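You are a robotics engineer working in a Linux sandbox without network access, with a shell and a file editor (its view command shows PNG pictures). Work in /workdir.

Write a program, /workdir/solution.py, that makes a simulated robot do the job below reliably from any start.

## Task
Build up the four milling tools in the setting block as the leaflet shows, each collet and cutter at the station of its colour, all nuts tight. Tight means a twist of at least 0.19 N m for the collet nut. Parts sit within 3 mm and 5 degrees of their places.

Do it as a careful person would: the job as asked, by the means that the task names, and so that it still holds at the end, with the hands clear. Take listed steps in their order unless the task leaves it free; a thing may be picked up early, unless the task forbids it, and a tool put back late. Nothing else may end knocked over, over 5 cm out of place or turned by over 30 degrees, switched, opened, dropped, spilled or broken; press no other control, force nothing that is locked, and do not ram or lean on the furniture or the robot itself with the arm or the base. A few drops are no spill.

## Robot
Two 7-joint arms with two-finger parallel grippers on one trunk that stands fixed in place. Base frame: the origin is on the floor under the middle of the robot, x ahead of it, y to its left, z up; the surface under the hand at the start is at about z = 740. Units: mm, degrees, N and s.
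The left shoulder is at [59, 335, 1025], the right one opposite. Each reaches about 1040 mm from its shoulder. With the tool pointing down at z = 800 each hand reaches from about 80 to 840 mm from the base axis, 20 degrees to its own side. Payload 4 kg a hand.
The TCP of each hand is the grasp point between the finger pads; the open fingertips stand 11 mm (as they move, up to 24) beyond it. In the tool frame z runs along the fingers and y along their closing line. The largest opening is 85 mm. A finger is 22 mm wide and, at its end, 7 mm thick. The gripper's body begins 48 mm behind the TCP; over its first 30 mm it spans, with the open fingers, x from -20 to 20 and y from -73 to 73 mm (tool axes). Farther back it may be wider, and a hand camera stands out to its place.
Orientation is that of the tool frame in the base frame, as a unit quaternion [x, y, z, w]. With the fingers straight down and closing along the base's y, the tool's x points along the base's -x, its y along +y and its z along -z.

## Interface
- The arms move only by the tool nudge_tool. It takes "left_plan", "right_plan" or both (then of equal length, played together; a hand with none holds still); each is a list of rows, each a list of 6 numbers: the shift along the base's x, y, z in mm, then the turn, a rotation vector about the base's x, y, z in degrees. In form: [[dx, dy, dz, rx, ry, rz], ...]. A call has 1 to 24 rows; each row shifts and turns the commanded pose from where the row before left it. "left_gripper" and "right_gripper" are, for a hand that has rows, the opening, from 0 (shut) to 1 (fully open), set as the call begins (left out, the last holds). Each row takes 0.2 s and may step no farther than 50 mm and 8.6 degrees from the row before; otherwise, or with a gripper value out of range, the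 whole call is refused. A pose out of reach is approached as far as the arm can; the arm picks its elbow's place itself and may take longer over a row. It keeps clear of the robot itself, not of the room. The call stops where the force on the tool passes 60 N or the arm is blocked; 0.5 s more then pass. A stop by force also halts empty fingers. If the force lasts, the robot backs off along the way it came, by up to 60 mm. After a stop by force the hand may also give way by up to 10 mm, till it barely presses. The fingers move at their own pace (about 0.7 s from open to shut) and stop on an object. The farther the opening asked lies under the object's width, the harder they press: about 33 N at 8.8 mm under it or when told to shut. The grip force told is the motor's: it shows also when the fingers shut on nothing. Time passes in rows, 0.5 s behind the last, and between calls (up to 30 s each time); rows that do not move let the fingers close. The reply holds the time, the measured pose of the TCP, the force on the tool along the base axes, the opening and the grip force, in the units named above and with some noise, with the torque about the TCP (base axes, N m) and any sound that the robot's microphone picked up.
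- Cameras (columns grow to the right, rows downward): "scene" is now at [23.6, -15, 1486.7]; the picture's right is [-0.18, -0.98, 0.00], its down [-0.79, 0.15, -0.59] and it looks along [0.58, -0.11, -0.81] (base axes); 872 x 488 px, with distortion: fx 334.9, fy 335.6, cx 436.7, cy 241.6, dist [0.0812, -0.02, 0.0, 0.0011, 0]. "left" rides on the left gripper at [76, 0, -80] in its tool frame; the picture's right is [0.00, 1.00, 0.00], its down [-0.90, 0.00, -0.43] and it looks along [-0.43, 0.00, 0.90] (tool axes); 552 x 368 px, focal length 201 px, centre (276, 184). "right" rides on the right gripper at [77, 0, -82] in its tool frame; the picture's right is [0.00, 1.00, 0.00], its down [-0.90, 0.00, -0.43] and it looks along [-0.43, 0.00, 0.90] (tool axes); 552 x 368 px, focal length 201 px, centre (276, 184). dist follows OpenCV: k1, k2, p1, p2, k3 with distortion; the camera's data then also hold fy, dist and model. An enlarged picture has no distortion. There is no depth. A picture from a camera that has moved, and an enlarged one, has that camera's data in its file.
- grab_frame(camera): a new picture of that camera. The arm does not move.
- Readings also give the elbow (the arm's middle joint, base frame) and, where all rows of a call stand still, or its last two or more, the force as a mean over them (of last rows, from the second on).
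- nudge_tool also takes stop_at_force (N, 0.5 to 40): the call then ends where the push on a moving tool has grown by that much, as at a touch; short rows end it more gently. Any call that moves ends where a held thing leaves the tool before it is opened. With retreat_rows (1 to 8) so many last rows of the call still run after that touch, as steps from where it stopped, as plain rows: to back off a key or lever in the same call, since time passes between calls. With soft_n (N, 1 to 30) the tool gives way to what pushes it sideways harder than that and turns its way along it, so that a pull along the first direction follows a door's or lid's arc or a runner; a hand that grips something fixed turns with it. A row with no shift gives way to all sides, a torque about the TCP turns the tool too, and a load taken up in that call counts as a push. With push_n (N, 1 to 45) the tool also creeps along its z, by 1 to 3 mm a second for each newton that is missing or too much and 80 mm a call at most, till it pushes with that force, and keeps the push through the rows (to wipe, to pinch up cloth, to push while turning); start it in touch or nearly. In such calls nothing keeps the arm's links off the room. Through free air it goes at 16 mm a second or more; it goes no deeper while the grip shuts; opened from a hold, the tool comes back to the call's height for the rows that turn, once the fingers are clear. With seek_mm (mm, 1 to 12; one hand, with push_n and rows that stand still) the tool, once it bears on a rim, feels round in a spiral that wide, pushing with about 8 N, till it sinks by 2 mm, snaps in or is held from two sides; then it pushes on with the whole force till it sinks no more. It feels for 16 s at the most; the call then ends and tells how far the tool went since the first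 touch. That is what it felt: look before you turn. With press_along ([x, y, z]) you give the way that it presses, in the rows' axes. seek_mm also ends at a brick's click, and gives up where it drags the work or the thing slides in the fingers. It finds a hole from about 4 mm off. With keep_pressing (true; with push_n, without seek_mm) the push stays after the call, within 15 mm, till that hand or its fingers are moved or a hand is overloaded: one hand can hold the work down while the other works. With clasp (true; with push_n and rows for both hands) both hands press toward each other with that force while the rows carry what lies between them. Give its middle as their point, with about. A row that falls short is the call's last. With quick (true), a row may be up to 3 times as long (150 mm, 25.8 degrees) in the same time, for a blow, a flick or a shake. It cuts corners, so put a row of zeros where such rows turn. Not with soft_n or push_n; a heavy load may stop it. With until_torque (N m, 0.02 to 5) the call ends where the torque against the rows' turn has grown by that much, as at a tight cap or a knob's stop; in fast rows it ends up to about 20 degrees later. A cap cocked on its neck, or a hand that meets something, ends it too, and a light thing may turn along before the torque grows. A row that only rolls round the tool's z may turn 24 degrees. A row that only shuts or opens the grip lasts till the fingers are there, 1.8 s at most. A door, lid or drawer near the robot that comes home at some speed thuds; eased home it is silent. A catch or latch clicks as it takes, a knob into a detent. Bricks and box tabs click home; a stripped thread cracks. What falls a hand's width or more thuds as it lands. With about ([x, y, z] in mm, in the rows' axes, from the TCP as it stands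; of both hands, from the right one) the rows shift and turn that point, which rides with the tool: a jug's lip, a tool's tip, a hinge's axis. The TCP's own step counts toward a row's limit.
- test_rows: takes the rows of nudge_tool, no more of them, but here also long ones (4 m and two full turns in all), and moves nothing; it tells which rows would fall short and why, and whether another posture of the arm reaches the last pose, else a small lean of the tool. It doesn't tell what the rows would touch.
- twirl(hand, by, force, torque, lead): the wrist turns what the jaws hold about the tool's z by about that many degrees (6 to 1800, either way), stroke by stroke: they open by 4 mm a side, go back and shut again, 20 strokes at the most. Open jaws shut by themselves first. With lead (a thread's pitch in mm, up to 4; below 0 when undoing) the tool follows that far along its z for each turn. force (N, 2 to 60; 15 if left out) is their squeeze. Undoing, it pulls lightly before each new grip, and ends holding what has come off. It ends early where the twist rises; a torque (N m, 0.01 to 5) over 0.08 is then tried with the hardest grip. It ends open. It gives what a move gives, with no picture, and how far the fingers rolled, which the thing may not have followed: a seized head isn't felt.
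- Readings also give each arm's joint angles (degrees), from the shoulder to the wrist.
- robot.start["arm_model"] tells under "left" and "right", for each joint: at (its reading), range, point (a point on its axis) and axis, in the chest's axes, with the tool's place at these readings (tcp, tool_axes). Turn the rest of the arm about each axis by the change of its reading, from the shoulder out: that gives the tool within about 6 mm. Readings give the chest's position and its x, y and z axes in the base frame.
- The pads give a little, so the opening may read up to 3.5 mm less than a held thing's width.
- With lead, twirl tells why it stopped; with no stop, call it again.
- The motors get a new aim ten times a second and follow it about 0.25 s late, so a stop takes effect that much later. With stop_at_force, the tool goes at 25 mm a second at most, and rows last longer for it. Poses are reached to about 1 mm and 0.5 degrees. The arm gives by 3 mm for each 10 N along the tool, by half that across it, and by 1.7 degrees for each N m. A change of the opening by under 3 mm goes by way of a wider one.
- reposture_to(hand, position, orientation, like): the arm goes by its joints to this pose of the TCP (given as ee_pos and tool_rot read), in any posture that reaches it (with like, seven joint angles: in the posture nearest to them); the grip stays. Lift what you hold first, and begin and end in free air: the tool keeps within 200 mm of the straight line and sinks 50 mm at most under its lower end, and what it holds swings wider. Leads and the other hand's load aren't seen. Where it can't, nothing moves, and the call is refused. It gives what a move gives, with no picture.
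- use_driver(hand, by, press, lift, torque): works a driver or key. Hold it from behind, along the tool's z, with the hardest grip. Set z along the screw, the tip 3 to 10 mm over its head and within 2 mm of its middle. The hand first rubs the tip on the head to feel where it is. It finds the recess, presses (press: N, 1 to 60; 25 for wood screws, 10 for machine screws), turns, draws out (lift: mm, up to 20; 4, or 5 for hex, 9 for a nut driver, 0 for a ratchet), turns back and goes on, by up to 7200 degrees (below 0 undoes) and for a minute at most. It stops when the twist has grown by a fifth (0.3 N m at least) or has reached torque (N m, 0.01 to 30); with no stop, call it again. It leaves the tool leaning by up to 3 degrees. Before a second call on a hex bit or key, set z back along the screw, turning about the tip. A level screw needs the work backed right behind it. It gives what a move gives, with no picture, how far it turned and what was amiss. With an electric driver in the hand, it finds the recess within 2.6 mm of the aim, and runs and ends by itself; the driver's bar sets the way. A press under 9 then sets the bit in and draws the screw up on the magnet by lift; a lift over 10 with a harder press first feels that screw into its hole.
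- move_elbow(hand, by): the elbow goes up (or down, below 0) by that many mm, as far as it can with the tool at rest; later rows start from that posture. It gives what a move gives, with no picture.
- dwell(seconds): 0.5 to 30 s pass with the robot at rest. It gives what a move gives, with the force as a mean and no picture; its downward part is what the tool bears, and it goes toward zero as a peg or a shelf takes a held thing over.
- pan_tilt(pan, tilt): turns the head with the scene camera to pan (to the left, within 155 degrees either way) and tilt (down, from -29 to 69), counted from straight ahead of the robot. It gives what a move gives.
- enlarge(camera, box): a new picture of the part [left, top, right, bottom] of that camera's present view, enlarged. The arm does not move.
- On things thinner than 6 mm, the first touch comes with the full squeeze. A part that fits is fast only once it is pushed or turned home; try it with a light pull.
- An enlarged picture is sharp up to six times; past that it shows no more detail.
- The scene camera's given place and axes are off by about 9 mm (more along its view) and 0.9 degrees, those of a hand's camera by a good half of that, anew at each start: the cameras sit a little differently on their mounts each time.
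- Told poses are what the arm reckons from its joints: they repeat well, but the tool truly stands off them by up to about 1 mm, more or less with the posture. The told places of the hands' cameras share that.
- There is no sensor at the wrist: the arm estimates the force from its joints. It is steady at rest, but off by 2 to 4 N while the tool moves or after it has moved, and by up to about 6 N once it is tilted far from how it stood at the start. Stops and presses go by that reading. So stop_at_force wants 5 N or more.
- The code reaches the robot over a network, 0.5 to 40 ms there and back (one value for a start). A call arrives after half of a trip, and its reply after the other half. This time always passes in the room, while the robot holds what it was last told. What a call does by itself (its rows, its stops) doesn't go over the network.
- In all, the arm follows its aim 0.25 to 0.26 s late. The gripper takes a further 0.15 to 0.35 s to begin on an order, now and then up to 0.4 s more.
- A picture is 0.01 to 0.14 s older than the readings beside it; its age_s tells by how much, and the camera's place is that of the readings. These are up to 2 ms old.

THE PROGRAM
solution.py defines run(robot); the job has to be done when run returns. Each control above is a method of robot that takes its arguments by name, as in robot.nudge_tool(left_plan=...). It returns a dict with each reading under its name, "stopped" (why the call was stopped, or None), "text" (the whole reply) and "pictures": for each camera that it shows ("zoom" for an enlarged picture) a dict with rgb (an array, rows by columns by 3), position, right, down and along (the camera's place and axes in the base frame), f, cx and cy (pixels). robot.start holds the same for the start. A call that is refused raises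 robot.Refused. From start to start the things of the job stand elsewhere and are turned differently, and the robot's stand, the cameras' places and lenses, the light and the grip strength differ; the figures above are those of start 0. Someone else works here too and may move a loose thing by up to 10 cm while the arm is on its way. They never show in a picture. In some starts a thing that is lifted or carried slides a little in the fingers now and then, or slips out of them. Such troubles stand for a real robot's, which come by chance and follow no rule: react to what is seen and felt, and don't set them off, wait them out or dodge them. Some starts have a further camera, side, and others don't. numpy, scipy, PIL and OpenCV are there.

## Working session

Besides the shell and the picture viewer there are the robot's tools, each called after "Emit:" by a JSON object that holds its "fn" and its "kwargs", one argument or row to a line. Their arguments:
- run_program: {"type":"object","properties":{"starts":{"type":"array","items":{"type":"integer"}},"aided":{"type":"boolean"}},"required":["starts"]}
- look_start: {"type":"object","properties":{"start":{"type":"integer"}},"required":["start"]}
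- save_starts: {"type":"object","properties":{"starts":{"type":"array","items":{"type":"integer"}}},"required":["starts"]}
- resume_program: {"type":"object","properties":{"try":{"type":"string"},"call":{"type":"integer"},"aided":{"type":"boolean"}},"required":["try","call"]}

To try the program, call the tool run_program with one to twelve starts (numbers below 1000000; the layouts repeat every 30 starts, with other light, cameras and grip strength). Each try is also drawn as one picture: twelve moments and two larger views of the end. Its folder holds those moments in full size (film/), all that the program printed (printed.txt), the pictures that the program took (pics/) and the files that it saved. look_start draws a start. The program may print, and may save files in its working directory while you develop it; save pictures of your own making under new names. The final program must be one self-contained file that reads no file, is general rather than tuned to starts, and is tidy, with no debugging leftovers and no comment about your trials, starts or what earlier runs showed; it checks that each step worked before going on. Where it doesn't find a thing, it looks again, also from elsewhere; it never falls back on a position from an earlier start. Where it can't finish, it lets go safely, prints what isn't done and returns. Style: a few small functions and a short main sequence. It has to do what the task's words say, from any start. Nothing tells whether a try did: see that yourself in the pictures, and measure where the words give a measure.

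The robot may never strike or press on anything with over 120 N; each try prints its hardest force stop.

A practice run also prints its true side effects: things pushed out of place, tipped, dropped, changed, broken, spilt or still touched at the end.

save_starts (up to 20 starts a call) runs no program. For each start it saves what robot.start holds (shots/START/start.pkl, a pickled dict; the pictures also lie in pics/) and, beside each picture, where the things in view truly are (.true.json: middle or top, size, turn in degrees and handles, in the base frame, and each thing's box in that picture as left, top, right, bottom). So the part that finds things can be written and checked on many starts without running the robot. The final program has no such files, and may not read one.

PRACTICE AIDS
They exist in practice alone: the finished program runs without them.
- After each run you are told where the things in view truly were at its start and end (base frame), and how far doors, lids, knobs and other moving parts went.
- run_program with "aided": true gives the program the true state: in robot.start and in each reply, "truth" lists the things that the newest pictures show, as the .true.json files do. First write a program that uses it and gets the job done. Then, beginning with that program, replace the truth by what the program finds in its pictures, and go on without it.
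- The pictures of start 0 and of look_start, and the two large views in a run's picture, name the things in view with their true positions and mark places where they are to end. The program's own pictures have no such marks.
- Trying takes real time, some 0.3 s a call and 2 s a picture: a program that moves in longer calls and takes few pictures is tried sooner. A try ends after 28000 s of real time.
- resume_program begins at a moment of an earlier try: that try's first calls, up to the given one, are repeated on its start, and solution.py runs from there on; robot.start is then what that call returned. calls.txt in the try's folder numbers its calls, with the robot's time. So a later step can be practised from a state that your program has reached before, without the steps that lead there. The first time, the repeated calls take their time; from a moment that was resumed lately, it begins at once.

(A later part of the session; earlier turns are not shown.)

```bash
cd /workdir && cat p2_find.py; cat build.sh; cat dbg.py
```

```text
# ---------------------------------------------------------------- finding things

def best_first(hits):
    return sorted(hits, key=itemgetter(0), reverse=True)


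def bench_spots(step, z):
    return grid(np.arange(*AREA[0], step), np.arange(*AREA[1], step), [z])


def as_map(values, step=CELL):
    return values.reshape(len(np.arange(*AREA[0], step)), -1)


def find_block(views):
    """The block, found by its row of four coloured labels; or None."""
    spots = bench_spots(CELL, BENCH + BLOCK.height + BLOCK.label[2])
    coloured = np.any([view.sample(np.dstack([view.masks()[colour] for colour in SIZES]), spots) for view in views], 0)
    shares = [ndimage.uniform_filter(as_map(1.0 * seen), (20 // CELL, 60 // CELL)) for seen in coloured.T]
    best, block = 2.0, None
    for yaw in span(45, 1.5):
        score = sum(ndimage.shift(share, -(turn_z(yaw) @ station)[:2] / CELL, order=1)
                    for share, station in zip(shares, BLOCK.stations.values()))
        if score.max() > best:
            best = score.max()
            block = Thing("block", "steel", BLOCK, spots[score.argmax()] - turn_z(yaw) @ BLOCK.label, turn_z(yaw))
    if block:
        views = sorted(views, key=lambda view: -len(block.edges(view)) * view.scale(block.place))[:4]
        for reach in (9, 3):
            [block], quality = measure([block], views, (reach, reach, 0), [3, 3, 0, 0, 0, 1], twist=reach / 2)
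        return block if quality > 0.15 else None


@lru_cache(2)
def patches(view, colour, width, spread):
    """The pixels at, and spread around, patches of this colour that are not too large for a part of this width."""
    mask = view.masks()[colour].astype(np.uint8)
    limit = int((1.5 * width + 15) * view.f / (view.eye[2] - BENCH - 40))
    if colour in HUES:
        _, labels, sizes, _ = cv2.connectedComponentsWithStats(mask)
        mask = mask * (sizes[:, 2:4].max(1) < limit)[labels]
    if colour == "black":
        mask = cv2.morphologyEx(mask, cv2.MORPH_TOPHAT, np.ones((limit, limit)))
    return 2 * np.argwhere(cv2.dilate(mask, np.ones((spread, spread)))[::2, ::2])[:, ::-1]


def evidence(view, part, others, blur):
    return match([(view, part.edges(view, others))], blur) * np.sqrt(part.painted(view, others))


def guesses(view, part, block):
    """Scored guesses at where the view shows the part, turned as it is and at its height."""
    colour, [(radius, z, *_), *_] = part.paint
    mark = z * part.axes[:, 2] + 0.8 * radius * part.lies * UP
    on_head = part.fallen and not part.lies
    pixels = patches(view, colour, part.shape.width * (colour == part.colour), 41 if on_head else 13)
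    spots = view.on_level(pixels, part.place[2] + mark[2])
    spots = spots[np.unique(spots // 2 @ [1000, 1, 0], return_index=True)[1]]
    cells = spots // 40 @ [1000, 1, 0]
    for cell in np.unique(cells):
        feet = spots[cells == cell] - mark
        edge = replace(part, place=feet.mean(0)).edges(view)
        scores = view.agreement(edge, feet - feet.mean(0), 1.2).sum(1) / (20 + len(edge))
        guess = replace(part, place=feet[scores.argmax()])
        if scores.max() > 0.1 and (abs(block.local(guess.middle)[:2]) > (62, 165)).any():
            yield evidence(view, guess, [block], 1.2), guess


def sightings(view, rests, block):
    """The best guesses in the view, each fitted and scored. rests holds the part in each way that it may be resting."""
    tried = []
    for score, guess in best_first(hit for rest in rests for hit in guesses(view, rest, block)):
        if score > 0.06 and len(tried) < 5 + len(rests) // 8 and not any(guess.rests_like(other) for other in tried):
            tried.append(guess)
            swing = 6 * guess.lies
            [guess], _ = measure([guess], [view], (2, 2, 0), [2, 2, 0.5, swing / 2, swing / 2, 3 + swing], [block],
                                 guess.twist(90))
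            yield evidence(view, guess, [block], 0.6), guess, view.eye


def search(views, wanted, block):
    """Where the views show the wanted parts, the surest first. A second viewpoint that agrees makes a find surer."""
    hits = best_first(hit for view in views for rests in wanted for hit in sightings(view, rests, block))
    found = []
    for score, part, eye in hits:
        if all(apart(part.middle, other.middle) > 20 for _, other in found if other.like(part)):
            second = [more for more, other, elsewhere in hits
                      if other.like(part) and other.rests_like(part) and apart(eye, elsewhere) > 50]
            found.append((score + max(second, default=0) / 2, part))
    return best_first(found)


def standing(part):
    """The part at the height at which it would stand: a cutter in its rack, a collet in a rack or not."""
    foot = {"cutter": 4, "collet": 2}.get(part.kind, 0)
    return replace(part, place=(BENCH + foot) * UP, axes=np.eye(3), sunk=24 if part.kind == "cutter" else -np.inf)


def lying(part):
    """The part in each way that it may come to rest when it falls: on its side, or on its head."""
    shape, r = part.shape, part.shape.radius(0)
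    levels = {"holder": [(23, 0), (17, 18)], "collet": [(r, 6.5)], "cutter": [(r, 0), (r + 28, 0)], "nut": [(r, 0)]}
    part = replace(part, sunk=-np.inf)
    rests = [replace(part, place=(BENCH + height) * UP, axes=turn_z(yaw) @ turn([0, 90 - slope, 0]) @ turn_z(90))
             for height, slope in levels[part.kind] for yaw in range(0, 360, 15)]
    if part.kind != "cutter":
        rests.append(replace(part, place=(BENCH + shape.height) * UP, axes=turn([180, 0, 0])))
    return rests


def variants(find):
    """The find, and ways of lying that look much like it from one side: a long part may lean, a cutter be reversed."""
    across, mark = turn_z(heading(find.axes[:, 2]))[:, 1], find.paint[1][0][1]
    pitches, flips = span(16 * (find.shape.height > 50), 16), (0, 180) if find.kind == "cutter" else (0,)
    return [find.turned(pitch * across, mark).turned((swing + flip) * UP, mark)
            for pitch, swing, flip in grid(pitches, span(8, 4 * len(flips)), flips)] if find.lies else [find]


def clutter_map(views):
    """For each cell of the bench, how high something may stand on it: no view shows bare bench through it."""
    hidden, heights, bare = True, 0.0, [view.masks()["bench"] for view in views]
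    for z in range(0, 260, 10):
        spots = bench_spots(CELL, BENCH + z)
        hidden &= ~np.any([view.sample(mask, spots) for view, mask in zip(views, bare)], 0)
        heights = heights + 10 * as_map(hidden)
    taken = ndimage.binary_opening(heights > 0, np.ones((3, 3)))
    inward = CELL * np.maximum(ndimage.distance_transform_edt(taken) - 2, 0)
    return BENCH + taken * np.clip(heights, 25, 25 + 2.5 * inward)
cat p1_vision.py p2_find.py p3_arm.py p4_job.py > solution.py
for x in "$@"; do cat $x.py >> solution.py; done
python3 -c "import ast,sys; ast.parse(open('solution.py').read())" && wc -l solution.py


# ======== DEV ONLY
import pickle as _pk, time as _tm, sys as _sys, traceback as _tb
np.set_printoptions(precision=1, suppress=True, linewidth=200)
_L = open('log.txt', 'w'); _REC = []; _TRUTH = {}; _ALL = {}; _NOW = [0]; _N = [0]; _T0 = _tm.time()
def _log(*a): print(f'[{_N[0]} {_NOW[0]:.0f}]', *a, file=_L, flush=True)
_NAMES = {'twist drill':('cutter','red'),'end mill':('cutter','blue'),'ball mill':('cutter','green'),'reamer':('cutter','yellow'),'tool holder':('holder','steel'),'collet nut':('nut','black'),**{c+' collet':('collet',c) for c in SIZES}}
class _Proxy:
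    def __init__(s, r): s._r = r; s.start = r.start; s.Refused = r.Refused
    def __getattr__(s, name):
        f = getattr(s._r, name)
        def call(**kw):
            _N[0] += 1
            try: o = f(**kw)
            except Exception as e: _log('  !!', name, repr(e)[:300]); raise
            _NOW[0] = o.get('t', _NOW[0])
            if o.get('truth'): _TRUTH['t'] = o['truth']; _ALL.update({(t['name'], tuple(t['centre'])): t for t in o['truth']})
            h = kw.get('hand') or ('left' if 'left_plan' in kw else 'right')
            if name in ('nudge_tool', 'twirl', 'reposture_to'):
                rows = np.array(kw.get(h+'_plan', [[0]*6]))
                ex = {k: (np.round(v, 2).tolist()) for k, v in kw.items() if k not in (h+'_plan', 'hand', 'like', 'orientation')}
                txt = [l[:160] for l in o['text'].split('\n') if l and not l.startswith(('left_', 'right_', 't:', 'chest', 'head')) and 'joints allow' not in l and 'force on the tool changed' not in l]
                _log('  .', name[:5], h[0], len(rows), rows.sum(0)[:3], ex or '', '->', np.array(o[h+'_ee_pos']), 'F', np.array(o[h+'_ft_force']), 'w', o[h+'_grip_width'], 'J', np.int32(o[h+'_joint angles']), 'STOP' if o['stopped'] else '', txt or '')
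            if name == 'test_rows' and any('fall short' in k for k in o): _log('  . test', h[0], o['text'][22:120].replace('\n', ' '))
            return o
        return call
_vi = View.__init__
def _vinit(s, picture, mount, bench_colour, fingers=()):
    _vi(s, picture, mount, bench_colour, fingers); s.args = (dict(picture), np.array(mount), np.array(bench_colour), fingers)
View.__init__ = _vinit
def _cmp(th):
    T = [t for t in _TRUTH.get('t', []) if _NAMES.get(t['name']) == (th.kind, th.colour)]
    if not T: return ''
    t = min(T, key=lambda t: np.linalg.norm(np.array(t['centre']) - th.middle))
    return f"err {th.middle - t['centre']} tilt {np.degrees(np.arccos(np.clip(th.axes[2,2],-1,1))):.1f}/{t.get('tilt')}" + (f" yaw {wrap(heading(th.axes[:,0]) - t['yaw'], 180):.1f}" if th.kind == 'holder' else '')
def _plain(t): return dict(kind=t.kind, colour=t.colour, place=t.place, axes=t.axes, sunk=t.sunk)
_measure = measure
def measure(things, views, reach, errors, others=(), twist=0, frame=np.eye(3)):
    out, q = _measure(things, views, reach, errors, others, twist, frame)
    who = _sys._getframe(1).f_code.co_name
    if who not in ('sightings', 'find_block'):
        _log(' M', len(_REC), who, things[-1].kind, f'q {q:.2f} p {out[-1].painted(views[0], others) if things[0].kind != "block" else 0:.2f} moved', out[0].place - things[0].place, 'at', out[-1].place, _cmp(out[-1]))
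        _REC.append(0); _dump(f'm{len(_REC)-1}', dict(who=who, things=[_plain(t) for t in things], out=[_plain(t) for t in out], q=q, views=[v.args for v in views], reach=reach, errors=errors, others=[_plain(t) for t in others], twist=twist, frame=frame, truth=_TRUTH.get('t')))
    return out, q
_search = search
def search(views, wanted, block):
    o = _search(views, wanted, block)
    for rests in wanted:
        n = 4 if rests[0].kind in ('holder', 'nut') else 1
        _log(' S', rests[0].kind, rests[0].colour, len(rests), ' '.join([f'{s:.2f}@{p.middle[0]:.0f},{p.middle[1]:.0f}' + (f'L{heading(p.axes[:,2]):.0f}' if p.lies else 'U' * int(p.axes[2,2] < 0)) for s, p in o if p.like(rests[0])][:n+2]))
    return o
def _wrap(cls, name, show):
    f = getattr(cls, name)
    def g(s, *a, **k):
        try: o = f(s, *a, **k)
        except Trouble as e: _log('X', name, e); raise
        show(s, a, o); return o
    setattr(cls, name, g)
def _dump(n, x): _pk.dump(x, open(n + '.pkl', 'wb'))
_wrap(Job, 'identify_missing', lambda s, a, o: (_dump(f's{_N[0]}', [v.args for v in a[0]]), _dump(f't{_N[0]}', list(_TRUTH.get('t', [])))))
_wrap(Job, 'prepare', lambda s, a, o: _log('BLOCK', s.block.place, heading(s.block.axes[:, 0])))
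_wrap(Job, 'plan', lambda s, a, o: _log('PLAN', a[0].kind, a[0].colour, o[0].name, o[1], o[2], 'seat' if o[3] is a[1] else f'STAGE hold {o[3].hold} lies {o[3].lies}'))
_wrap(Job, 'sink', lambda s, a, o: _log(' gap', round(o, 1)))
_wrap(Job, 'transfer', lambda s, a, o: _log('DONE' if o else 'notyet', a[0].kind, a[1]))
_wrap(Job, 'tighten', lambda s, a, o: _log('TIGHT', a[0]))
_cl = Arm.check_load; _LK = {}; _SC = []; _lo = looks; _re = recognise
def looks(part, view): _LK['x'] = part, view; return _lo(part, view)
def recognise(*a): o = _re(*a); _SC.append(o[0]); return o
_pr = print
def print(*a, **k):
    if 'file' in k: return _pr(*a, **k)
    if 'trying again' not in str(a[0]): _pr(str(a[0])[:90])
def _check(s):
    _SC.clear(); _cl(s); part, before = _LK['x']; base = s.in_base(s.first_load)
    _dump(f'g{len(_REC)-1}', dict(part=_plain(part), before=before.args, base=_plain(base), place=s.place, axes=s.axes, yaw=s.pose[3]))
    _log(f' LOAD {max(_SC[:9]):.2f} {max(_SC):.2f} slid', (s.held.held_spot - base.held_spot) @ turn_z(s.pose[3]), 'swung', round(rotvec(s.held.axes @ base.axes.T) @ s.axes[:, 1]))
Arm.check_load = _check
_me = mount_error
def mount_error(*a):
    o = _me(*a); _log('MOUNT', np.round(o[0], 2).tolist(), round(o[1], 2)); return o
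_run = run
def run(robot):
    try: _run(_Proxy(robot))
    except BaseException: _log(_tb.format_exc()); print('CRASH')
    _log('END real', round(_tm.time() - _T0), 'cpu', round(_tm.process_time()), 'MB', __import__('resource').getrusage(0).ru_maxrss // 1024)
```

Emit:
{"fn": "run_program", "kwargs": {
  "starts": [13,121,122,124,131,134,135,137],
  "aided": true
}}

```text
start 13: the program ran to its end; ended at 1173 s after 454 calls; force stops 0; side effects: none; picture: runs/020_start13/film.png
truly, at the start (base frame, mm): tool holder middle [316.0, 162.0, 780.0], turned -94.0 degrees; red collet middle [396.0, -337.0, 758.0], turned -98.0 degrees; twist drill middle [634.0, -415.0, 786.0], turned -84.0 degrees; tool holder middle [842.0, 211.0, 780.0], turned -120.0 degrees; blue collet middle [541.0, -295.0, 758.0], turned 53.0 degrees; end mill middle [646.0, -514.0, 786.0], turned -84.0 degrees; tool holder middle [713.0, -50.0, 780.0], turned -55.0 degrees; green collet middle [383.0, -430.0, 758.0], turned 162.0 degrees; ball mill middle [629.0, -365.0, 786.0], turned -84.0 degrees; tool holder middle [722.0, -243.0, 780.0], turned -4.0 degrees; yellow collet middle [332.0, -319.0, 758.0], turned -154.0 degrees; reamer middle [640.0, -464.0, 786.0], turned -84.0 degrees; collet nut middle [402.0, 281.0, 753.0], turned 13.0 degrees; collet nut middle [520.0, 252.0, 753.0], turned -168.0 degrees; collet nut middle [477.0, -10.0, 753.0], turned 139.0 degrees; collet nut middle [520.0, 134.0, 753.0], turned -102.0 degrees
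truly, at the end (base frame, mm): tool holder middle [580.0, -62.0, 793.0], turned -88.0 degrees; twist drill middle [580.0, 14.0, 844.0], turned -84.0 degrees; tool holder middle [580.0, 14.0, 793.0], turned -91.0 degrees; end mill middle [580.0, -62.0, 844.0], turned -82.0 degrees; tool holder middle [580.0, -138.0, 793.0], turned -91.0 degrees; ball mill middle [580.0, -138.0, 844.0], turned -84.0 degrees; tool holder middle [580.0, -214.0, 793.0], turned 92.0 degrees; yellow collet middle [580.0, -213.0, 828.0], turned -156.0 degrees; reamer middle [580.0, -213.0, 844.0], turned -82.0 degrees; collet nut middle [580.0, 14.0, 838.0], turned 112.0 degrees; collet nut middle [580.0, -62.0, 838.0], turned -26.0 degrees; collet nut middle [580.0, -214.0, 838.0], turned -30.0 degrees; collet nut middle [580.0, -138.0, 838.0], turned 47.0 degrees; collet rack middle [530.0, -410.0, 748.0], turned -90.0 degrees; shank rack middle [637.0, -439.0, 754.0], turned -84.0 degrees

start 121: the program ran to its end; ended at 1227 s after 488 calls; force stops 0; side effects: none; picture: runs/020_start121/film.png
truly, at the start (base frame, mm): tool holder middle [832.0, 151.0, 780.0], turned -15.0 degrees; red collet middle [627.0, -604.0, 758.0], turned 107.0 degrees; twist drill middle [681.0, -411.0, 786.0], turned -95.0 degrees; tool holder middle [708.0, -234.0, 780.0], turned -44.0 degrees; blue collet middle [598.0, -493.0, 758.0], turned 150.0 degrees; end mill middle [673.0, -511.0, 786.0], turned -95.0 degrees; tool holder middle [477.0, -99.0, 780.0], turned -11.0 degrees; green collet middle [591.0, -551.0, 758.0], turned 23.0 degrees; ball mill middle [685.0, -361.0, 786.0], turned -95.0 degrees; tool holder middle [636.0, 247.0, 780.0], turned 95.0 degrees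; yellow collet middle [376.0, -482.0, 758.0], turned 51.0 degrees; reamer middle [677.0, -461.0, 786.0], turned -95.0 degrees; collet nut middle [429.0, 270.0, 753.0], turned 82.0 degrees; collet nut middle [367.0, 89.0, 753.0], turned -27.0 degrees; collet nut middle [465.0, 89.0, 753.0], turned -94.0 degrees; collet nut middle [390.0, -5.0, 753.0], turned 23.0 degrees
truly, at the end (base frame, mm): tool holder middle [580.0, -162.0, 793.0], turned 90.0 degrees; twist drill middle [580.0, -87.0, 844.0], turned -94.0 degrees; tool holder middle [580.0, -314.0, 793.0], turned -90.0 degrees; end mill middle [580.0, -162.0, 844.0], turned -94.0 degrees; tool holder middle [580.0, -238.0, 793.0], turned -91.0 degrees; ball mill middle [580.0, -238.0, 844.0], turned -96.0 degrees; tool holder middle [580.0, -86.0, 793.0], turned 91.0 degrees; yellow collet middle [580.0, -314.0, 828.0], turned 52.0 degrees; reamer middle [580.0, -314.0, 844.0], turned -95.0 degrees; collet nut middle [580.0, -86.0, 838.0], turned -166.0 degrees; collet nut middle [580.0, -238.0, 838.0], turned 78.0 degrees; collet nut middle [580.0, -162.0, 838.0], turned 76.0 degrees; collet nut middle [580.0, -314.0, 838.0], turned 134.0 degrees; collet rack middle [530.0, -510.0, 748.0], turned -90.0 degrees; shank rack middle [679.0, -436.0, 754.0], turned -94.0 degrees

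start 122: the program ran to its end; ended at 1163 s after 475 calls; force stops 0; side effects: none; picture: runs/020_start122/film.png
truly, at the start (base frame, mm): tool holder middle [772.0, -285.0, 780.0], turned -146.0 degrees; red collet middle [418.0, -543.0, 758.0], turned 21.0 degrees; twist drill middle [727.0, -509.0, 786.0], turned -126.0 degrees; tool holder middle [904.0, 145.0, 780.0], turned 129.0 degrees; blue collet middle [422.0, -383.0, 758.0], turned -109.0 degrees; end mill middle [668.0, -590.0, 786.0], turned -126.0 degrees; tool holder middle [864.0, 53.0, 780.0], turned 112.0 degrees; green collet middle [575.0, -701.0, 751.0], turned 17.0 degrees; ball mill middle [756.0, -468.0, 786.0], turned -126.0 degrees; tool holder middle [752.0, -120.0, 780.0], turned -167.0 degrees; yellow collet middle [512.0, -508.0, 758.0], turned 140.0 degrees; reamer middle [698.0, -549.0, 786.0], turned -126.0 degrees; collet nut middle [597.0, 229.0, 753.0], turned -34.0 degrees; collet nut middle [384.0, -20.0, 753.0], turned 23.0 degrees; collet nut middle [440.0, -120.0, 753.0], turned 177.0 degrees; collet nut middle [521.0, -194.0, 753.0], turned -144.0 degrees
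truly, at the end (base frame, mm): tool holder middle [630.0, -365.0, 793.0], turned -90.0 degrees; red collet middle [630.0, -136.0, 828.0], turned 19.0 degrees; twist drill middle [631.0, -136.0, 844.0], turned -125.0 degrees; tool holder middle [630.0, -136.0, 793.0], turned 91.0 degrees; blue collet middle [630.0, -213.0, 828.0], turned 78.0 degrees; end mill middle [630.0, -213.0, 844.0], turned -121.0 degrees; tool holder middle [630.0, -212.0, 793.0], turned 92.0 degrees; green collet middle [631.0, -288.0, 828.0], turned -163.0 degrees; ball mill middle [631.0, -288.0, 844.0], turned -127.0 degrees; tool holder middle [630.0, -288.0, 793.0], turned -89.0 degrees; yellow collet middle [630.0, -365.0, 828.0], turned 136.0 degrees; reamer middle [630.0, -365.0, 844.0], turned -126.0 degrees; collet nut middle [630.0, -136.0, 838.0], turned 128.0 degrees; collet nut middle [630.0, -212.0, 838.0], turned -155.0 degrees; collet nut middle [630.0, -288.0, 838.0], turned -76.0 degrees; collet nut middle [630.0, -365.0, 838.0], turned -24.0 degrees

start 124: the program ran to its end; ended at 1062 s after 423 calls; force stops 0; side effects: none; picture: runs/020_start124/film.png
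truly, at the start (base frame, mm): tool holder middle [420.0, 287.0, 780.0], turned 69.0 degrees; red collet middle [494.0, -338.0, 758.0], turned -90.0 degrees; twist drill middle [723.0, -385.0, 786.0], turned -63.0 degrees; tool holder middle [650.0, 267.0, 780.0], turned 0.0 degrees; blue collet middle [573.0, -336.0, 758.0], turned 96.0 degrees; end mill middle [768.0, -474.0, 786.0], turned -63.0 degrees; tool holder middle [687.0, 53.0, 780.0], turned 11.0 degrees; green collet middle [506.0, -485.0, 758.0], turned -52.0 degrees; ball mill middle [700.0, -341.0, 786.0], turned -63.0 degrees; tool holder middle [740.0, 275.0, 780.0], turned 139.0 degrees; yellow collet middle [587.0, -445.0, 762.0], turned -90.0 degrees; reamer middle [745.0, -430.0, 786.0], turned -63.0 degrees; collet nut middle [585.0, 353.0, 753.0], turned 16.0 degrees; collet nut middle [508.0, 231.0, 753.0], turned 5.0 degrees; collet nut middle [417.0, 60.0, 753.0], turned 119.0 degrees; collet nut middle [488.0, 76.0, 753.0], turned -4.0 degrees
truly, at the end (base frame, mm): tool holder middle [630.0, -36.0, 793.0], turned 89.0 degrees; red collet middle [630.0, -36.0, 828.0], turned -94.0 degrees; twist drill middle [630.0, -36.0, 844.0], turned -60.0 degrees; tool holder middle [630.0, -188.0, 793.0], turned -88.0 degrees; blue collet middle [630.0, -113.0, 828.0], turned 107.0 degrees; end mill middle [630.0, -112.0, 844.0], turned -62.0 degrees; tool holder middle [630.0, -264.0, 793.0], turned -89.0 degrees; green collet middle [630.0, -188.0, 828.0], turned -52.0 degrees; ball mill middle [630.0, -188.0, 844.0], turned -61.0 degrees; tool holder middle [630.0, -113.0, 793.0], turned 90.0 degrees; yellow collet middle [630.0, -264.0, 828.0], turned -89.0 degrees; reamer middle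 [630.0, -264.0, 844.0], turned -62.0 degrees; collet nut middle [630.0, -36.0, 838.0], turned 122.0 degrees; collet nut middle [630.0, -113.0, 838.0], turned 111.0 degrees; collet nut middle [630.0, -264.0, 838.0], turned -79.0 degrees; collet nut middle [630.0, -188.0, 838.0], turned 177.0 degrees

start 131: the program ran to its end; ended at 1195 s after 731 calls; force stops 0; side effects: none; picture: runs/020_start131/film.png
truly, at the start (base frame, mm): tool holder middle [718.0, 256.0, 780.0], turned 100.0 degrees; red collet middle [347.0, -507.0, 758.0], turned 77.0 degrees; twist drill middle [687.0, -390.0, 786.0], turned -113.0 degrees; tool holder middle [783.0, 76.0, 780.0], turned -114.0 degrees; blue collet middle [335.0, -389.0, 758.0], turned 139.0 degrees; end mill middle [648.0, -483.0, 786.0], turned -113.0 degrees; tool holder middle [516.0, 160.0, 780.0], turned -111.0 degrees; green collet middle [618.0, -696.0, 758.0], turned 127.0 degrees; ball mill middle [706.0, -344.0, 786.0], turned -113.0 degrees; tool holder middle [701.0, -234.0, 780.0], turned -83.0 degrees; yellow collet middle [582.0, -499.0, 758.0], turned 71.0 degrees; reamer middle [667.0, -436.0, 786.0], turned -113.0 degrees; collet nut middle [628.0, 345.0, 753.0], turned -82.0 degrees; collet nut middle [395.0, 195.0, 753.0], turned 8.0 degrees; collet nut middle [409.0, 99.0, 753.0], turned -174.0 degrees; collet nut middle [426.0, -89.0, 753.0], turned 28.0 degrees
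truly, at the end (base frame, mm): tool holder middle [580.0, -86.0, 793.0], turned 90.0 degrees; twist drill middle [580.0, -86.0, 844.0], turned -113.0 degrees; tool holder middle [580.0, -238.0, 793.0], turned -89.0 degrees; end mill middle [580.0, -163.0, 844.0], turned -114.0 degrees; tool holder middle [580.0, -162.0, 793.0], turned -90.0 degrees; green collet middle [580.0, -238.0, 828.0], turned 137.0 degrees; ball mill middle [580.0, -238.0, 844.0], turned -109.0 degrees; tool holder middle [580.0, -314.0, 793.0], turned -92.0 degrees; yellow collet middle [580.0, -314.0, 828.0], turned 84.0 degrees; reamer middle [669.0, -448.0, 802.0], turned -116.0 degrees; collet nut middle [580.0, -86.0, 838.0], turned 67.0 degrees; collet nut middle [580.0, -162.0, 838.0], turned -178.0 degrees; collet nut middle [580.0, -238.0, 838.0], turned -69.0 degrees; collet nut middle [426.0, -89.0, 753.0], turned 28.0 degrees; collet rack middle [530.0, -510.0, 748.0], turned -90.0 degrees; shank rack middle [677.0, -413.0, 754.0], turned -113.0 degrees
The yellow tool is not finished: the cutter was not found.

start 134: the program ran to its end; ended at 1118 s after 700 calls; force stops 0; side effects: none; picture: runs/020_start134/film.png
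truly, at the start (base frame, mm): tool holder middle [726.0, 275.0, 780.0], turned 83.0 degrees; red collet middle [565.0, -535.0, 758.0], turned -160.0 degrees; tool holder middle [820.0, -55.0, 780.0], turned 66.0 degrees; blue collet middle [491.0, -322.0, 758.0], turned 93.0 degrees; end mill middle [712.0, -510.0, 786.0], turned -112.0 degrees; tool holder middle [604.0, 337.0, 780.0], turned -55.0 degrees; green collet middle [720.0, -578.0, 758.0], turned -2.0 degrees; ball mill middle [770.0, -372.0, 786.0], turned -112.0 degrees; tool holder middle [599.0, -268.0, 780.0], turned 146.0 degrees; yellow collet middle [509.0, -448.0, 758.0], turned -24.0 degrees; reamer middle [731.0, -464.0, 786.0], turned -112.0 degrees; collet nut middle [584.0, 235.0, 753.0], turned -168.0 degrees; collet nut middle [593.0, 94.0, 753.0], turned -80.0 degrees; collet nut middle [440.0, 49.0, 753.0], turned 177.0 degrees; collet nut middle [484.0, -84.0, 753.0], turned 89.0 degrees; holder rack middle [750.0, 100.0, 751.0], turned -90.0 degrees
truly, at the end (base frame, mm): tool holder middle [680.0, -162.0, 793.0], turned 92.0 degrees; red collet middle [681.0, -86.0, 828.0], turned -164.0 degrees; twist drill middle [680.0, -85.0, 844.0], turned -117.0 degrees; tool holder middle [680.0, -238.0, 793.0], turned 90.0 degrees; blue collet middle [680.0, -162.0, 828.0], turned 96.0 degrees; end mill middle [680.0, -162.0, 844.0], turned -111.0 degrees; tool holder middle [680.0, -86.0, 793.0], turned -90.0 degrees; green collet middle [681.0, -238.0, 828.0], turned 10.0 degrees; ball mill middle [681.0, -238.0, 844.0], turned -114.0 degrees; tool holder middle [680.0, -314.0, 793.0], turned 91.0 degrees; yellow collet middle [681.0, -314.0, 828.0], turned -22.0 degrees; reamer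 middle [681.0, -314.0, 844.0], turned -112.0 degrees; collet nut middle [680.0, -86.0, 838.0], turned -62.0 degrees; collet nut middle [680.0, -162.0, 838.0], turned 24.0 degrees; collet nut middle [680.0, -314.0, 838.0], turned -74.0 degrees; collet nut middle [484.0, -84.0, 753.0], turned 89.0 degrees
The green tool is not finished: the cutter was not found.

start 135: the program ran to its end; ended at 1728 s after 977 calls; force stops 0; side effects: ts nut2 on the floor; picture: runs/020_start135/film.png
truly, at the start (base frame, mm): tool holder middle [692.0, 318.0, 780.0], turned -14.0 degrees; red collet middle [561.0, -517.0, 762.0], turned -91.0 degrees; twist drill middle [758.0, -403.0, 786.0], turned -106.0 degrees; tool holder middle [608.0, 295.0, 780.0], turned 46.0 degrees; blue collet middle [517.0, -314.0, 758.0], turned -120.0 degrees; end mill middle [730.0, -499.0, 786.0], turned -106.0 degrees; tool holder middle [719.0, -52.0, 780.0], turned -41.0 degrees; green collet middle [396.0, -513.0, 758.0], turned 47.0 degrees; ball mill middle [772.0, -355.0, 786.0], turned -106.0 degrees; tool holder middle [757.0, -245.0, 780.0], turned 87.0 degrees; yellow collet middle [403.0, -412.0, 758.0], turned -155.0 degrees; reamer middle [744.0, -451.0, 786.0], turned -106.0 degrees; collet nut middle [550.0, 192.0, 753.0], turned -95.0 degrees; collet nut middle [431.0, 166.0, 753.0], turned 133.0 degrees; collet nut middle [551.0, 105.0, 753.0], turned 134.0 degrees; collet nut middle [501.0, -57.0, 753.0], turned -22.0 degrees
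truly, at the end (base frame, mm): tool holder middle [630.0, -36.0, 793.0], turned -89.0 degrees; twist drill middle [630.0, -36.0, 844.0], turned -112.0 degrees; tool holder middle [630.0, -112.0, 793.0], turned 91.0 degrees; blue collet middle [630.0, -112.0, 828.0], turned -122.0 degrees; end mill middle [630.0, -112.0, 844.0], turned -110.0 degrees; tool holder middle [630.0, -188.0, 793.0], turned -91.0 degrees; green collet middle [630.0, -188.0, 828.0], turned 80.0 degrees; ball mill middle [631.0, -188.0, 844.0], turned -106.0 degrees; tool holder middle [630.0, -264.0, 793.0], turned 91.0 degrees; yellow collet middle [630.0, -264.0, 828.0], turned -40.0 degrees; reamer middle [630.0, -264.0, 844.0], turned 49.0 degrees; collet nut middle [630.0, -36.0, 838.0], turned 12.0 degrees; collet nut middle [630.0, -112.0, 838.0], turned -48.0 degrees; collet nut middle [-129.0, 264.0, 20.0], turned -83.0 degrees; collet nut middle [630.0, -264.0, 838.0], turned 82.0 degrees; collet rack middle [541.0, -556.0, 748.0], turned -87.0 degrees
The green tool is not finished: the nut could not be fitted.

start 137: the program ran to its end; ended at 1164 s after 714 calls; force stops 0; side effects: none; picture: runs/020_start137/film.png
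truly, at the start (base frame, mm): tool holder middle [708.0, 249.0, 780.0], turned -16.0 degrees; red collet middle [430.0, -479.0, 758.0], turned 111.0 degrees; twist drill middle [696.0, -545.0, 786.0], turned -101.0 degrees; tool holder middle [850.0, 148.0, 780.0], turned 80.0 degrees; blue collet middle [495.0, -440.0, 758.0], turned -175.0 degrees; end mill middle [676.0, -644.0, 786.0], turned -101.0 degrees; tool holder middle [448.0, -220.0, 780.0], turned -124.0 degrees; green collet middle [390.0, -580.0, 758.0], turned -146.0 degrees; ball mill middle [705.0, -496.0, 786.0], turned -101.0 degrees; tool holder middle [753.0, -95.0, 780.0], turned -5.0 degrees; yellow collet middle [575.0, -554.0, 762.0], turned -91.0 degrees; reamer middle [686.0, -594.0, 786.0], turned -101.0 degrees; collet nut middle [628.0, 188.0, 753.0], turned -164.0 degrees; collet nut middle [563.0, 92.0, 753.0], turned 4.0 degrees; collet nut middle [423.0, -51.0, 753.0], turned -163.0 degrees; collet nut middle [502.0, 21.0, 753.0], turned 172.0 degrees
truly, at the end (base frame, mm): tool holder middle [630.0, -136.0, 793.0], turned -91.0 degrees; red collet middle [631.0, -136.0, 828.0], turned 108.0 degrees; twist drill middle [631.0, -136.0, 844.0], turned -103.0 degrees; tool holder middle [630.0, -212.0, 793.0], turned 91.0 degrees; blue collet middle [630.0, -212.0, 828.0], turned -172.0 degrees; end mill middle [630.0, -212.0, 844.0], turned -100.0 degrees; tool holder middle [630.0, -364.0, 793.0], turned -91.0 degrees; green collet middle [630.0, -289.0, 828.0], turned -139.0 degrees; ball mill middle [630.0, -289.0, 844.0], turned -104.0 degrees; tool holder middle [630.0, -289.0, 793.0], turned -90.0 degrees; yellow collet middle [630.0, -364.0, 828.0], turned -95.0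 degrees; reamer middle [630.0, -364.0, 844.0], turned -102.0 degrees; collet nut middle [630.0, -136.0, 838.0], turned -59.0 degrees; collet nut middle [630.0, -212.0, 838.0], turned 110.0 degrees; collet nut middle [423.0, -51.0, 753.0], turned -163.0 degrees; collet nut middle [630.0, -364.0, 838.0], turned -19.0 degrees
The green tool is not finished: the cutter was not found.
```

```bash
cd /workdir && cat lg.sh ev.sh ev2.sh raw.sh; for s in 131 134 135 137; do echo == $s; grep "^.\{0,12\} X \|notyet\|END" runs/020_start$s/log.txt | cut -c1-160 | head -30; done
```

```text
# lg.sh start [pattern]  -> newest log of that start without the raw calls
D=$(ls -d runs/*_start$1 | tail -1); grep -v '\]   \. ' $D/log.txt | cut -c1-${2:-200}
# ev.sh START [width] -> only the unusual lines of the newest log
bash lg.sh $1 ${2:-170} | awk '/BLOCK/{on=1} on' | grep -v ' M .*q 0\.[4-9].*moved \[ *-\?[0-2]\.[0-9]* *-\?[0-2]\.[0-9]* *-\?[0-2]\.[0-9]* *\]\|PLAN.*seat\|DONE\| gap -\?[0-4]\.\|TIGHT\|BLOCK' | sed 's/  */ /g'
# ev2.sh START from to [w] -> log lines without raw calls; inspections reduced to their best
bash lg.sh $1 300 | awk -v a=$2 -v b=$3 '{n=substr($1,2)+0} n>=a&&n<=b' | sed 's/  */ /g' | awk '/<genexpr>/{ if($1!=k){ if(k) print best; k=$1; q=-9 } if($8>q){q=$8;best=$0}; next } { if(k) print best; k=""; print } END{if(k) print best}' | grep -v 'check_station.*q 0\.[3-9]\|seated.*q 0\.[4-9]' | cut -c1-${4:-160}
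# raw.sh START from to -> raw calls
D=$(ls -d runs/*_start$1 | tail -1); awk -v a=$2 -v b=$3 '{n=substr($1,2)+0} n>=a&&n<=b' $D/log.txt | sed "s/  */ /g; s/the commanded pose is now the measured one//; s/_gripper//; s/stop_at_force/sf/" | cut -c1-${4:-190}
== 131
[187 268] X transfer the collet is not where it was
[314 456] X transfer the cutter slipped out of the fingers
[731 1195] END real 2397 cpu 194 MB 365
== 134
[273 370] X transfer the cutter is not in its station
[700 1118] END real 2345 cpu 171 MB 369
== 135
[104 119] X transfer the holder is not where it was
[220 311] X transfer the collet slipped out of the fingers
[246 342] X transfer the fingers missed the collet
[274 382] X transfer the fingers missed the collet
[300 418] X transfer the fingers met something beside the collet
[309 433] X transfer the fingers missed the collet
[340 483] X transfer the collet slipped out of the fingers
[383 543] X transfer the collet slipped out of the fingers
[571 769] X transfer the cutter is not in its station
[670 1156] X transfer the nut slipped out of the fingers
[817 1364] X transfer the nut is not where it was
[949 1544] X plan the nut is out of reach
[949 1544] X transfer the nut is out of reach
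[949 1544] X plan the nut is out of reach
[949 1544] X transfer the nut is out of reach
[949 1544] X plan the nut is out of reach
[949 1544] X transfer the nut is out of reach
[949 1544] X plan the nut is out of reach
[949 1544] X transfer the nut is out of reach
[949 1544] X plan the nut is out of reach
[949 1544] X transfer the nut is out of reach
[949 1544] X plan the nut is out of reach
[949 1544] X transfer the nut is out of reach
[949 1544] X plan the nut is out of reach
[949 1544] X transfer the nut is out of reach
[949 1544] X plan the nut is out of reach
[949 1544] X transfer the nut is out of reach
[949 1544] X plan the nut is out of reach
[949 1544] X transfer the nut is out of reach
[949 1544] X plan the nut is out of reach
== 137
[286 398] X transfer the cutter is not in its station
[714 1164] END real 2334 cpu 176 MB 357
```

```bash
cd /workdir && bash ev2.sh 131 300 420 170; echo; bash raw.sh 131 304 316; echo ======; bash ev2.sh 134 255 340 170; bash raw.sh 134 255 274
```

```text
[303 441] gap -1.2
[306 443] DONE cutter green
[307 443] PLAN cutter yellow right [ 668.2 -437.9 823.3 20. 0. 0. ] [ 579.8 -314.2 881.4 20. 0. 0. ] seat
[309 448] M 45 sight cutter q 0.72 p 0.75 moved [-0.7 1. 0.1] at [ 667.5 -436.9 744.1] err [-0.5 0.1 0.1] tilt 0.0/0
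[314 456] X transfer the cutter slipped out of the fingers
[326 460] S cutter yellow 49 0.14@826,-234L-105 0.12@688,-466L120 0.09@674,-449L-60
[400 507] S cutter yellow 49 0.24@679,-463 0.15@1043,393L13 0.15@842,-229L-104
[404 522] M 46 <genexpr> cutter q 0.13 p 0.00 moved [3.5 3.3 1. ] at [ 682.5 -459.6 745. ] err [ 13.5 -11.6 -15. ] tilt 0.0/19

[304 442] . nudge r 1 [0. 0. 0.] {'right': 0.28} -> [ 581.4 -238.1 883. ] F [0.3 0. 1.7] w 23.7 J [ -7 42 -31 81 23 62 -8] 
[305 443] . nudge r 3 [ 0. 0. 42.1] -> [ 581.4 -237.9 925.1] F [0.8 1.8 1. ] w 23.7 J [ -8 40 -32 78 21 68 -6] 
[306 443] M 44 seated cutter q 0.41 p 0.69 moved [1. 0.4 0.3] at [ 581.2 -238. 802.3] err [ 0.1 -0.2 0.3] tilt 0.4/0
[306 443] DONE cutter green
[307 443] PLAN cutter yellow right [ 668.2 -437.9 823.3 20. 0. 0. ] [ 579.8 -314.2 881.4 20. 0. 0. ] seat
[308 448] . nudge r 12 [ 86.8 -200. -59.8] {'right': 0.33} -> [ 669. -437.7 864.9] F [2.3 0.9 2. ] w 27.6 J [-22 54 -30 60 26 71 15] 
[309 448] M 45 sight cutter q 0.72 p 0.75 moved [-0.7 1. 0.1] at [ 667.5 -436.9 744.1] err [-0.5 0.1 0.1] tilt 0.0/0
[310 450] . nudge r 6 [-1.5 0.8 0.6] -> [ 666.8 -437.6 865.4] F [2.3 2.5 3.4] w 27.6 J [-23 54 -30 60 25 71 15] 
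[311 453] . nudge r 11 [ 0. 0. -42.] {'sf': 9} -> [ 666.9 -436.9 823.7] F [ 1. -0.1 3.9] w 27.6 J [-23 56 -29 63 26 65 14] 
[312 454] . nudge r 1 [0. 0. 0.] {'right': 0.0} -> [ 666.9 -437. 824. ] F [1.2 0.7 3.9] w 14.1 J [-23 56 -29 63 26 65 14] 
[314 456] . nudge r 13 [-87.7 122.6 134.9] -> [ 650.7 -438.2 956.4] F [ 0.6 -0.5 2.4] w 0.0 J [-24 47 -32 56 23 80 17] STOP ['stopped in row 7 (right hand): the held thing left the tool; ']
[314 456] X transfer the cutter slipped out of the fingers
[315 458] . nudge r 6 [-85.2 -48.7 43.6] {'right': 1.0} -> [ 566.2 -485. 998.8] F [3.5 1.8 1.8] w 84.9 J [-38 25 -30 88 13 54 -3] 
======
[257 347] DONE cutter blue
[258 347] PLAN cutter green right [ 768.7 -372.1 822.8 20. 16. 0. ] [ 678.1 -239.6 881. 20. 16. 0. ] seat
[260 352] M 40 sight cutter q 0.64 p 0.60 moved [-1.9 -1.2 0.1] at [ 769.3 -372.5 743.8] err [ 0.3 -0.5 -0.2] tilt 0.0/0
[266 361] M 41 check_load cutter q 0.43 p 0.44 moved [-0.2 -0.1 -1.8] at [ 680. -238.9 875.9] err [-1.4 -1. -4.1] tilt 0.5/0
[266 361] LOAD 1.38 1.38 slid [-1.5 -0.3 -3.8] swung 0
[270 368] gap -1.2
[273 370] X transfer the cutter is not in its station
[285 374] S cutter green 49 0.02@620,-214L0
[255 346] . nudge r 1 [0. 0. 0.] {'right': 0.26} -> [ 680.4 -161.6 882.3] F [0.1 2.3 1. ] w 21.5 J [ -1 53 -35 62 27 65 9] 
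[256 347] . nudge r 3 [ 0. 0. 42.9] -> [ 680.3 -162. 926.4] F [ 0.8 1.6 -0.5] w 21.5 J [ -1 50 -35 58 26 71 11] 
[257 347] M 39 seated cutter q 0.50 p 0.85 moved [-0.1 0.2 0.3] at [ 680.4 -162.5 802.3] err [ 0.3 -0.5 0.3] tilt 0.2/0
[257 347] DONE cutter blue
[258 347] PLAN cutter green right [ 768.7 -372.1 822.8 20. 16. 0. ] [ 678.1 -239.6 881. 20. 16. 0. ] seat
[259 352] . nudge r 13 [ 88.4 -210.1 -59.6] {'right': 0.31} -> [ 769.5 -371.7 865.9] F [1.3 2.7 0.5] w 25.5 J [-19 57 -32 55 23 57 14] 
[260 352] M 40 sight cutter q 0.64 p 0.60 moved [-1.9 -1.2 0.1] at [ 769.3 -372.5 743.8] err [ 0.3 -0.5 -0.2] tilt 0.0/0
[261 354] . nudge r 6 [-2.7 -1.7 1. ] -> [ 766.2 -373.4 866.7] F [1.8 2.1 0.3] w 25.5 J [-19 56 -31 57 23 56 13] 
[262 357] . nudge r 11 [ 0. 0. -43.8] {'sf': 9} -> [ 766.2 -373.8 822.5] F [1. 2.6 2.5] w 25.5 J [-19 59 -30 60 24 51 12] 
[263 358] . nudge r 1 [0. 0. 0.] {'right': 0.0} -> [ 766.1 -373.6 822.6] F [0.9 3. 2.5] w 12.0 J [-19 59 -30 60 24 51 12] 
[265 361] . nudge r 13 [-88.7 133.7 135.2] -> [ 677.5 -239.5 958.4] F [0.6 1. 0.1] w 12.0 J [-11 40 -33 74 22 56 -2] 
[266 361] M 41 check_load cutter q 0.43 p 0.44 moved [-0.2 -0.1 -1.8] at [ 680. -238.9 875.9] err [-1.4 -1. -4.1] tilt 0.5/0
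[266 361] LOAD 1.38 1.38 slid [-1.5 -0.3 -3.8] swung 0
[267 361] M 42 check_station collet q 0.75 p 0.67 moved [-0. 0.1 0.3] at [ 680.5 -238.6 810.3] err [ 0.5 -0.6 0.8] tilt 0.0/0
[268 363] . nudge r 2 [ 1.3 0.3 -4. ] -> [ 678.7 -239.5 953.8] F [1. 1.1 0.9] w 12.0 J [-11 40 -33 73 22 56 -2] 
[269 364] . nudge r 6 [ 0. 0. -21.9] {'sf': 9} -> [ 679.2 -239.4 932.2] F [-0.6 0.9 -0.1] w 12.0 J [-10 41 -32 75 23 53 -3] 
[270 368] . nudge r 17 [ 0. 0. -48.6] {'sf': 9} -> [ 678.2 -239.6 883.4] F [0. 1.6 1.6] w 12.0 J [-10 44 -30 79 24 46 -4] 
[270 368] gap -1.2
[271 369] . nudge r 1 [0. 0. 0.] {'right': 0.28} -> [ 678.8 -239.6 883.4] F [0.8 2.6 0.8] w 23.5 J [-10 44 -30 79 24 46 -4] 
[272 370] . nudge r 3 [ 0. 0. 44.] -> [ 678.4 -239.7 927.2] F [0.4 2.6 0.7] w 23.5 J [-11 42 -32 76 24 52 -3] 
[273 370] M 43 seated cutter q 0.48 p 0.02 moved [ 1. -0.2 -1.2] at [ 681.5 -238.8 800.8] err [ 0.2 -0.7 -1.2] tilt 0.4/0
[273 370] X transfer the cutter is not in its station
[274 372] . nudge r 5 [-70.7 -77.9 72.8] {'right': 1.0} -> [ 607.8 -317.5 1000.4] F [2.2 2. 0.4] w 85.2 J [-21 28 -32 85 17 56 -5] 
```

```bash
cd /workdir && bash ev2.sh 137 268 340 170; bash raw.sh 137 268 287; echo =====;  bash ev2.sh 135 553 600 170; cat rv2.py | head -40
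```

```text
[268 372] DONE cutter blue
[269 372] PLAN cutter green right [ 704.9 -498.8 823.2 10. 8. 0. ] [ 629. -288.9 881.3 10. 8. 0. ] seat
[271 377] M 40 sight cutter q 0.63 p 0.62 moved [-0.8 2.2 0. ] at [ 705.4 -496.3 743.9] err [ 0.4 -0.3 -0.1] tilt 0.0/0
[277 387] M 41 check_load cutter q 0.52 p 0.56 moved [-0.8 -0.2 -2.1] at [ 628.3 -288.2 875.7] err [-2. -0.4 -3.3] tilt 0.5/0
[277 387] LOAD 1.44 1.44 slid [-2.2 0. -3.1] swung 1
[283 395] gap -0.2
[286 398] X transfer the cutter is not in its station
[298 401] S cutter green 49 
[268 372] M 39 seated cutter q 0.47 p 1.00 moved [ 1.2 -0. 1.6] at [ 631.5 -213. 803.6] err [0.2 0.1 1.6] tilt 0.5/0
[268 372] DONE cutter blue
[269 372] PLAN cutter green right [ 704.9 -498.8 823.2 10. 8. 0. ] [ 629. -288.9 881.3 10. 8. 0. ] seat
[270 377] . nudge r 14 [ 75. -287.1 -58.8] {'right': 0.31} -> [ 704.8 -499.2 866.4] F [ 0.7 -0.3 -0.9] w 26.4 J [-27 55 -25 57 19 64 15] 
[271 377] M 40 sight cutter q 0.63 p 0.62 moved [-0.8 2.2 0. ] at [ 705.4 -496.3 743.9] err [ 0.4 -0.3 -0.1] tilt 0.0/0
[272 379] . nudge r 6 [-0.7 2.7 -0.2] -> [ 704.6 -496.2 865.7] F [ 0.4 -0.6 -0.7] w 26.4 J [-26 54 -25 57 19 63 14] 
[273 382] . nudge r 11 [ 0. 0. -42.5] {'sf': 9} -> [ 703.7 -496.1 822.6] F [0.5 2. 1. ] w 26.4 J [-27 57 -26 60 22 58 13] 
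[274 383] . nudge r 1 [0. 0. 0.] {'right': 0.0} -> [ 704.8 -496.7 823. ] F [0.3 1.7 0.6] w 12.1 J [-27 57 -26 60 22 58 13] 
[276 387] . nudge r 15 [-75.1 207.9 135.1] -> [ 629.3 -288.2 957.9] F [0.8 2.3 0.4] w 12.1 J [-12 36 -28 76 18 63 -7] 
[277 387] M 41 check_load cutter q 0.52 p 0.56 moved [-0.8 -0.2 -2.1] at [ 628.3 -288.2 875.7] err [-2. -0.4 -3.3] tilt 0.5/0
[277 387] LOAD 1.44 1.44 slid [-2.2 0. -3.1] swung 1
[278 387] M 42 check_station collet q 0.76 p 0.90 moved [0.2 0.2 0.1] at [ 630.5 -288.4 810.1] err [0.5 0.6 0.6] tilt 0.0/0
[279 388] . nudge r 2 [ 2.9 0.1 -4. ] -> [ 632.3 -288.2 953.6] F [ 0.2 -0.2 -0.6] w 12.1 J [-11 37 -27 74 18 64 -7] 
[280 390] . nudge r 6 [ 0. 0. -21.7] {'sf': 9} -> [ 632.6 -288.8 932.1] F [ 0.5 0.2 -1. ] w 12.1 J [-11 39 -27 77 19 61 -7] 
[281 391] . nudge r 1 [-0.2 0.6 0.1] -> [ 631.9 -287.4 933.2] F [ 0.3 0.2 -1. ] w 12.1 J [-11 38 -27 77 19 61 -7] 
[282 391] . nudge r 1 [ 0.2 -0.4 -0.7] -> [ 631.9 -288.2 931.2] F [ 0.9 -0.6 -0.5] w 12.1 J [-11 38 -27 77 19 60 -7] 
[283 395] . nudge r 16 [ 0. 0. -48.] {'sf': 9} -> [ 631.6 -288.4 884. ] F [-2.4 0.3 0.7] w 12.1 J [-11 41 -26 81 21 53 -9] 
[283 395] gap -0.2
[284 396] . nudge r 1 [0. 0. 0.] {'right': 0.28} -> [ 632.5 -288.1 884.3] F [-0.6 -0.2 0.5] w 24.9 J [-11 41 -26 81 21 53 -9] 
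[285 398] . nudge r 3 [ 0. 0. 43.] -> [ 631.7 -288.1 927.4] F [-0.9 0.3 0.5] w 24.9 J [-11 39 -27 77 20 60 -8] 
[286 398] M 43 seated cutter q 0.40 p 0.17 moved [0.5 0.3 0.6] at [ 631. -288.1 802.6] err [1.1 0.6 0.6] tilt 0.4/0
[286 398] X transfer the cutter is not in its station
[287 399] . nudge r 5 [-79.7 -67.1 72.6] {'right': 1.0} -> [ 552.7 -355.3 999.5] F [0.8 1.8 0.7] w 85.1 J [-27 20 -31 95 11 51 -1] 
=====
[557 749] gap -1.2
[560 752] DONE cutter green
[561 752] PLAN cutter yellow right [ 743.1 -453.2 823.3 0. 8. 0. ] [ 628.6 -264.5 881.3 0. 8. 0. ] seat
[563 757] M 71 sight cutter q 0.72 p 0.71 moved [-1. 1.1 -0.1] at [ 743.4 -452.1 743.9] err [-0.6 -1.1 -0.1] tilt 0.0/0
[571 769] X transfer the cutter is not in its station
[583 774] S cutter yellow 49 0.43@548,-388L-180
[587 780] M 81 <genexpr> cutter q 0.44 p 0.89 moved [ 0.4 -2.9 -1.4] at [ 590.3 -391.1 748.6] err [-0.7 -0.9 0.8] tilt 91.1/90
[588 780] PLAN cutter yellow right [ 520.3 -390.8 764.6 144.8 0. 0. ] [ 616.7 -275.6 871.7 40. 91.1 0. ] seat
[590 789] M 91 sight cutter q 0.63 p 1.00 moved [-2.4 1.3 1.3] at [ 587.9 -389.8 749.9] err [-3.1 0.1 2.1] tilt 91.1/90
[597 805] M 92 check_load cutter q 0.77 p 0.78 moved [ 3. 2.9 -2.3] at [ 632.4 -259.5 872.3] err [-0.6 1.2 0.3] tilt 2.3/2
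[597 805] LOAD 1.33 1.33 slid [ 1.7 0.5 -5.4] swung 2
# rv2.py RUN_START:i[r] ...   (several runs on one sheet)
exec(open('rv.py').read().split("if __name__")[0])
def rec(run,i): return pickle.load(open('runs/'+run.replace('_','_start')+f'/m{i}.pkl','rb'))
if __name__=='__main__':
    imgs=[]
    for a in sys.argv[1:]:
        run,i=a.split(':'); im=show(rec(run,int(i.rstrip('r'))),raw=i.endswith('r')); cv2.putText(im,a,(5,25),0,0.8,(255,255,0),2); imgs.append(im)
    sheet(imgs,'v/rv.png')
```

```bash
cd /workdir && python3 rv2.py 020_134:43 020_134:43r 020_137:43 020_137:43r && echo ok; python3 t24.py 2>&1 | tail -20; cat t24.py
```

```text
ok
   (0.47, 0.47, 'collet', '017_70:96', np.float64(1.0), '84')
   (0.19, 0.48, 'holder', '016_33:37', np.float64(6.4), '90')
   (0.49, 0.49, 'collet', '016_42:15', np.float64(1.2), '84')
   (0.58, 0.5, 'collet', '017_76:71', np.float64(0.6), '84')
   (0.42, 0.61, 'collet', '017_62:2', np.float64(0.8), '84')
   (0.36, 0.68, 'holder', '017_67:7', np.float64(3.0), '90')
   (0.38, 0.69, 'holder', '016_33:28', np.float64(1.8), '90')
   (0.46, 0.69, 'holder', '017_72:8', np.float64(1.8), '90')
   (0.62, 0.7, 'collet', '017_72:67', np.float64(1.3), '84')
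 false high:
   (0.19, 1.0, 'holder', '017_63:72', np.float64(9.2), '71')
   (0.16, 0.0, 'holder', '016_33:10', np.float64(32.2), '0')
   (0.16, 0.7, 'holder', '016_33:51', np.float64(203.1), '0')
   (0.16, 0.0, 'holder', '016_35:16', np.float64(281.7), '0')
   (0.16, 0.8, 'holder', '017_63:84', np.float64(208.7), '0')
   (0.16, 0.0, 'cutter', '017_65:119', np.float64(35.0), '90')
   (0.14, 0.0, 'holder', '016_33:55', np.float64(183.4), '0')
   (0.13, 0.58, 'holder', '016_33:69', np.float64(16.4), '90')
   (0.13, 0.69, 'holder', '016_35:37', np.float64(272.8), '0')
   (0.12, 0.73, 'holder', '016_35:29', np.float64(274.2), '0')
import re,glob,numpy as np
for who in ('sight','<genexpr>'):
    T=[];F=[]
    for f in sorted(glob.glob('runs/01[4567]_start*/log.txt')):
        best={}
        for l in open(f):
            m=re.match(r'\[(\d+) \d+\]\s+M (\d+) '+who+r' (\w+) q (\S+) p (\S+) .*? at \[(.*?)\] ?(?:err \[(.*?)\] tilt (\S+)/(\S+))?',l)
            if m:
                e=np.linalg.norm(np.array(m[7].split(),float)) if m[7] else 99
                r=(float(m[4]),float(m[5]),m[3],f.split('/')[1].replace('_start','_')+':'+m[2],round(e,1),m[9])
                if m[1] not in best or r>best[m[1]]: best[m[1]]=r
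        for r in best.values(): (T if r[4]<8 else F).append(r)
    print(who,len(T),len(F))
    print(' true low :',*[r for r in sorted(T,key=lambda r:r[1])[:10]],sep='\n   ')
    print(' false high:',*[r for r in sorted(F,key=lambda r:-r[0])[:10]],sep='\n   ')
```

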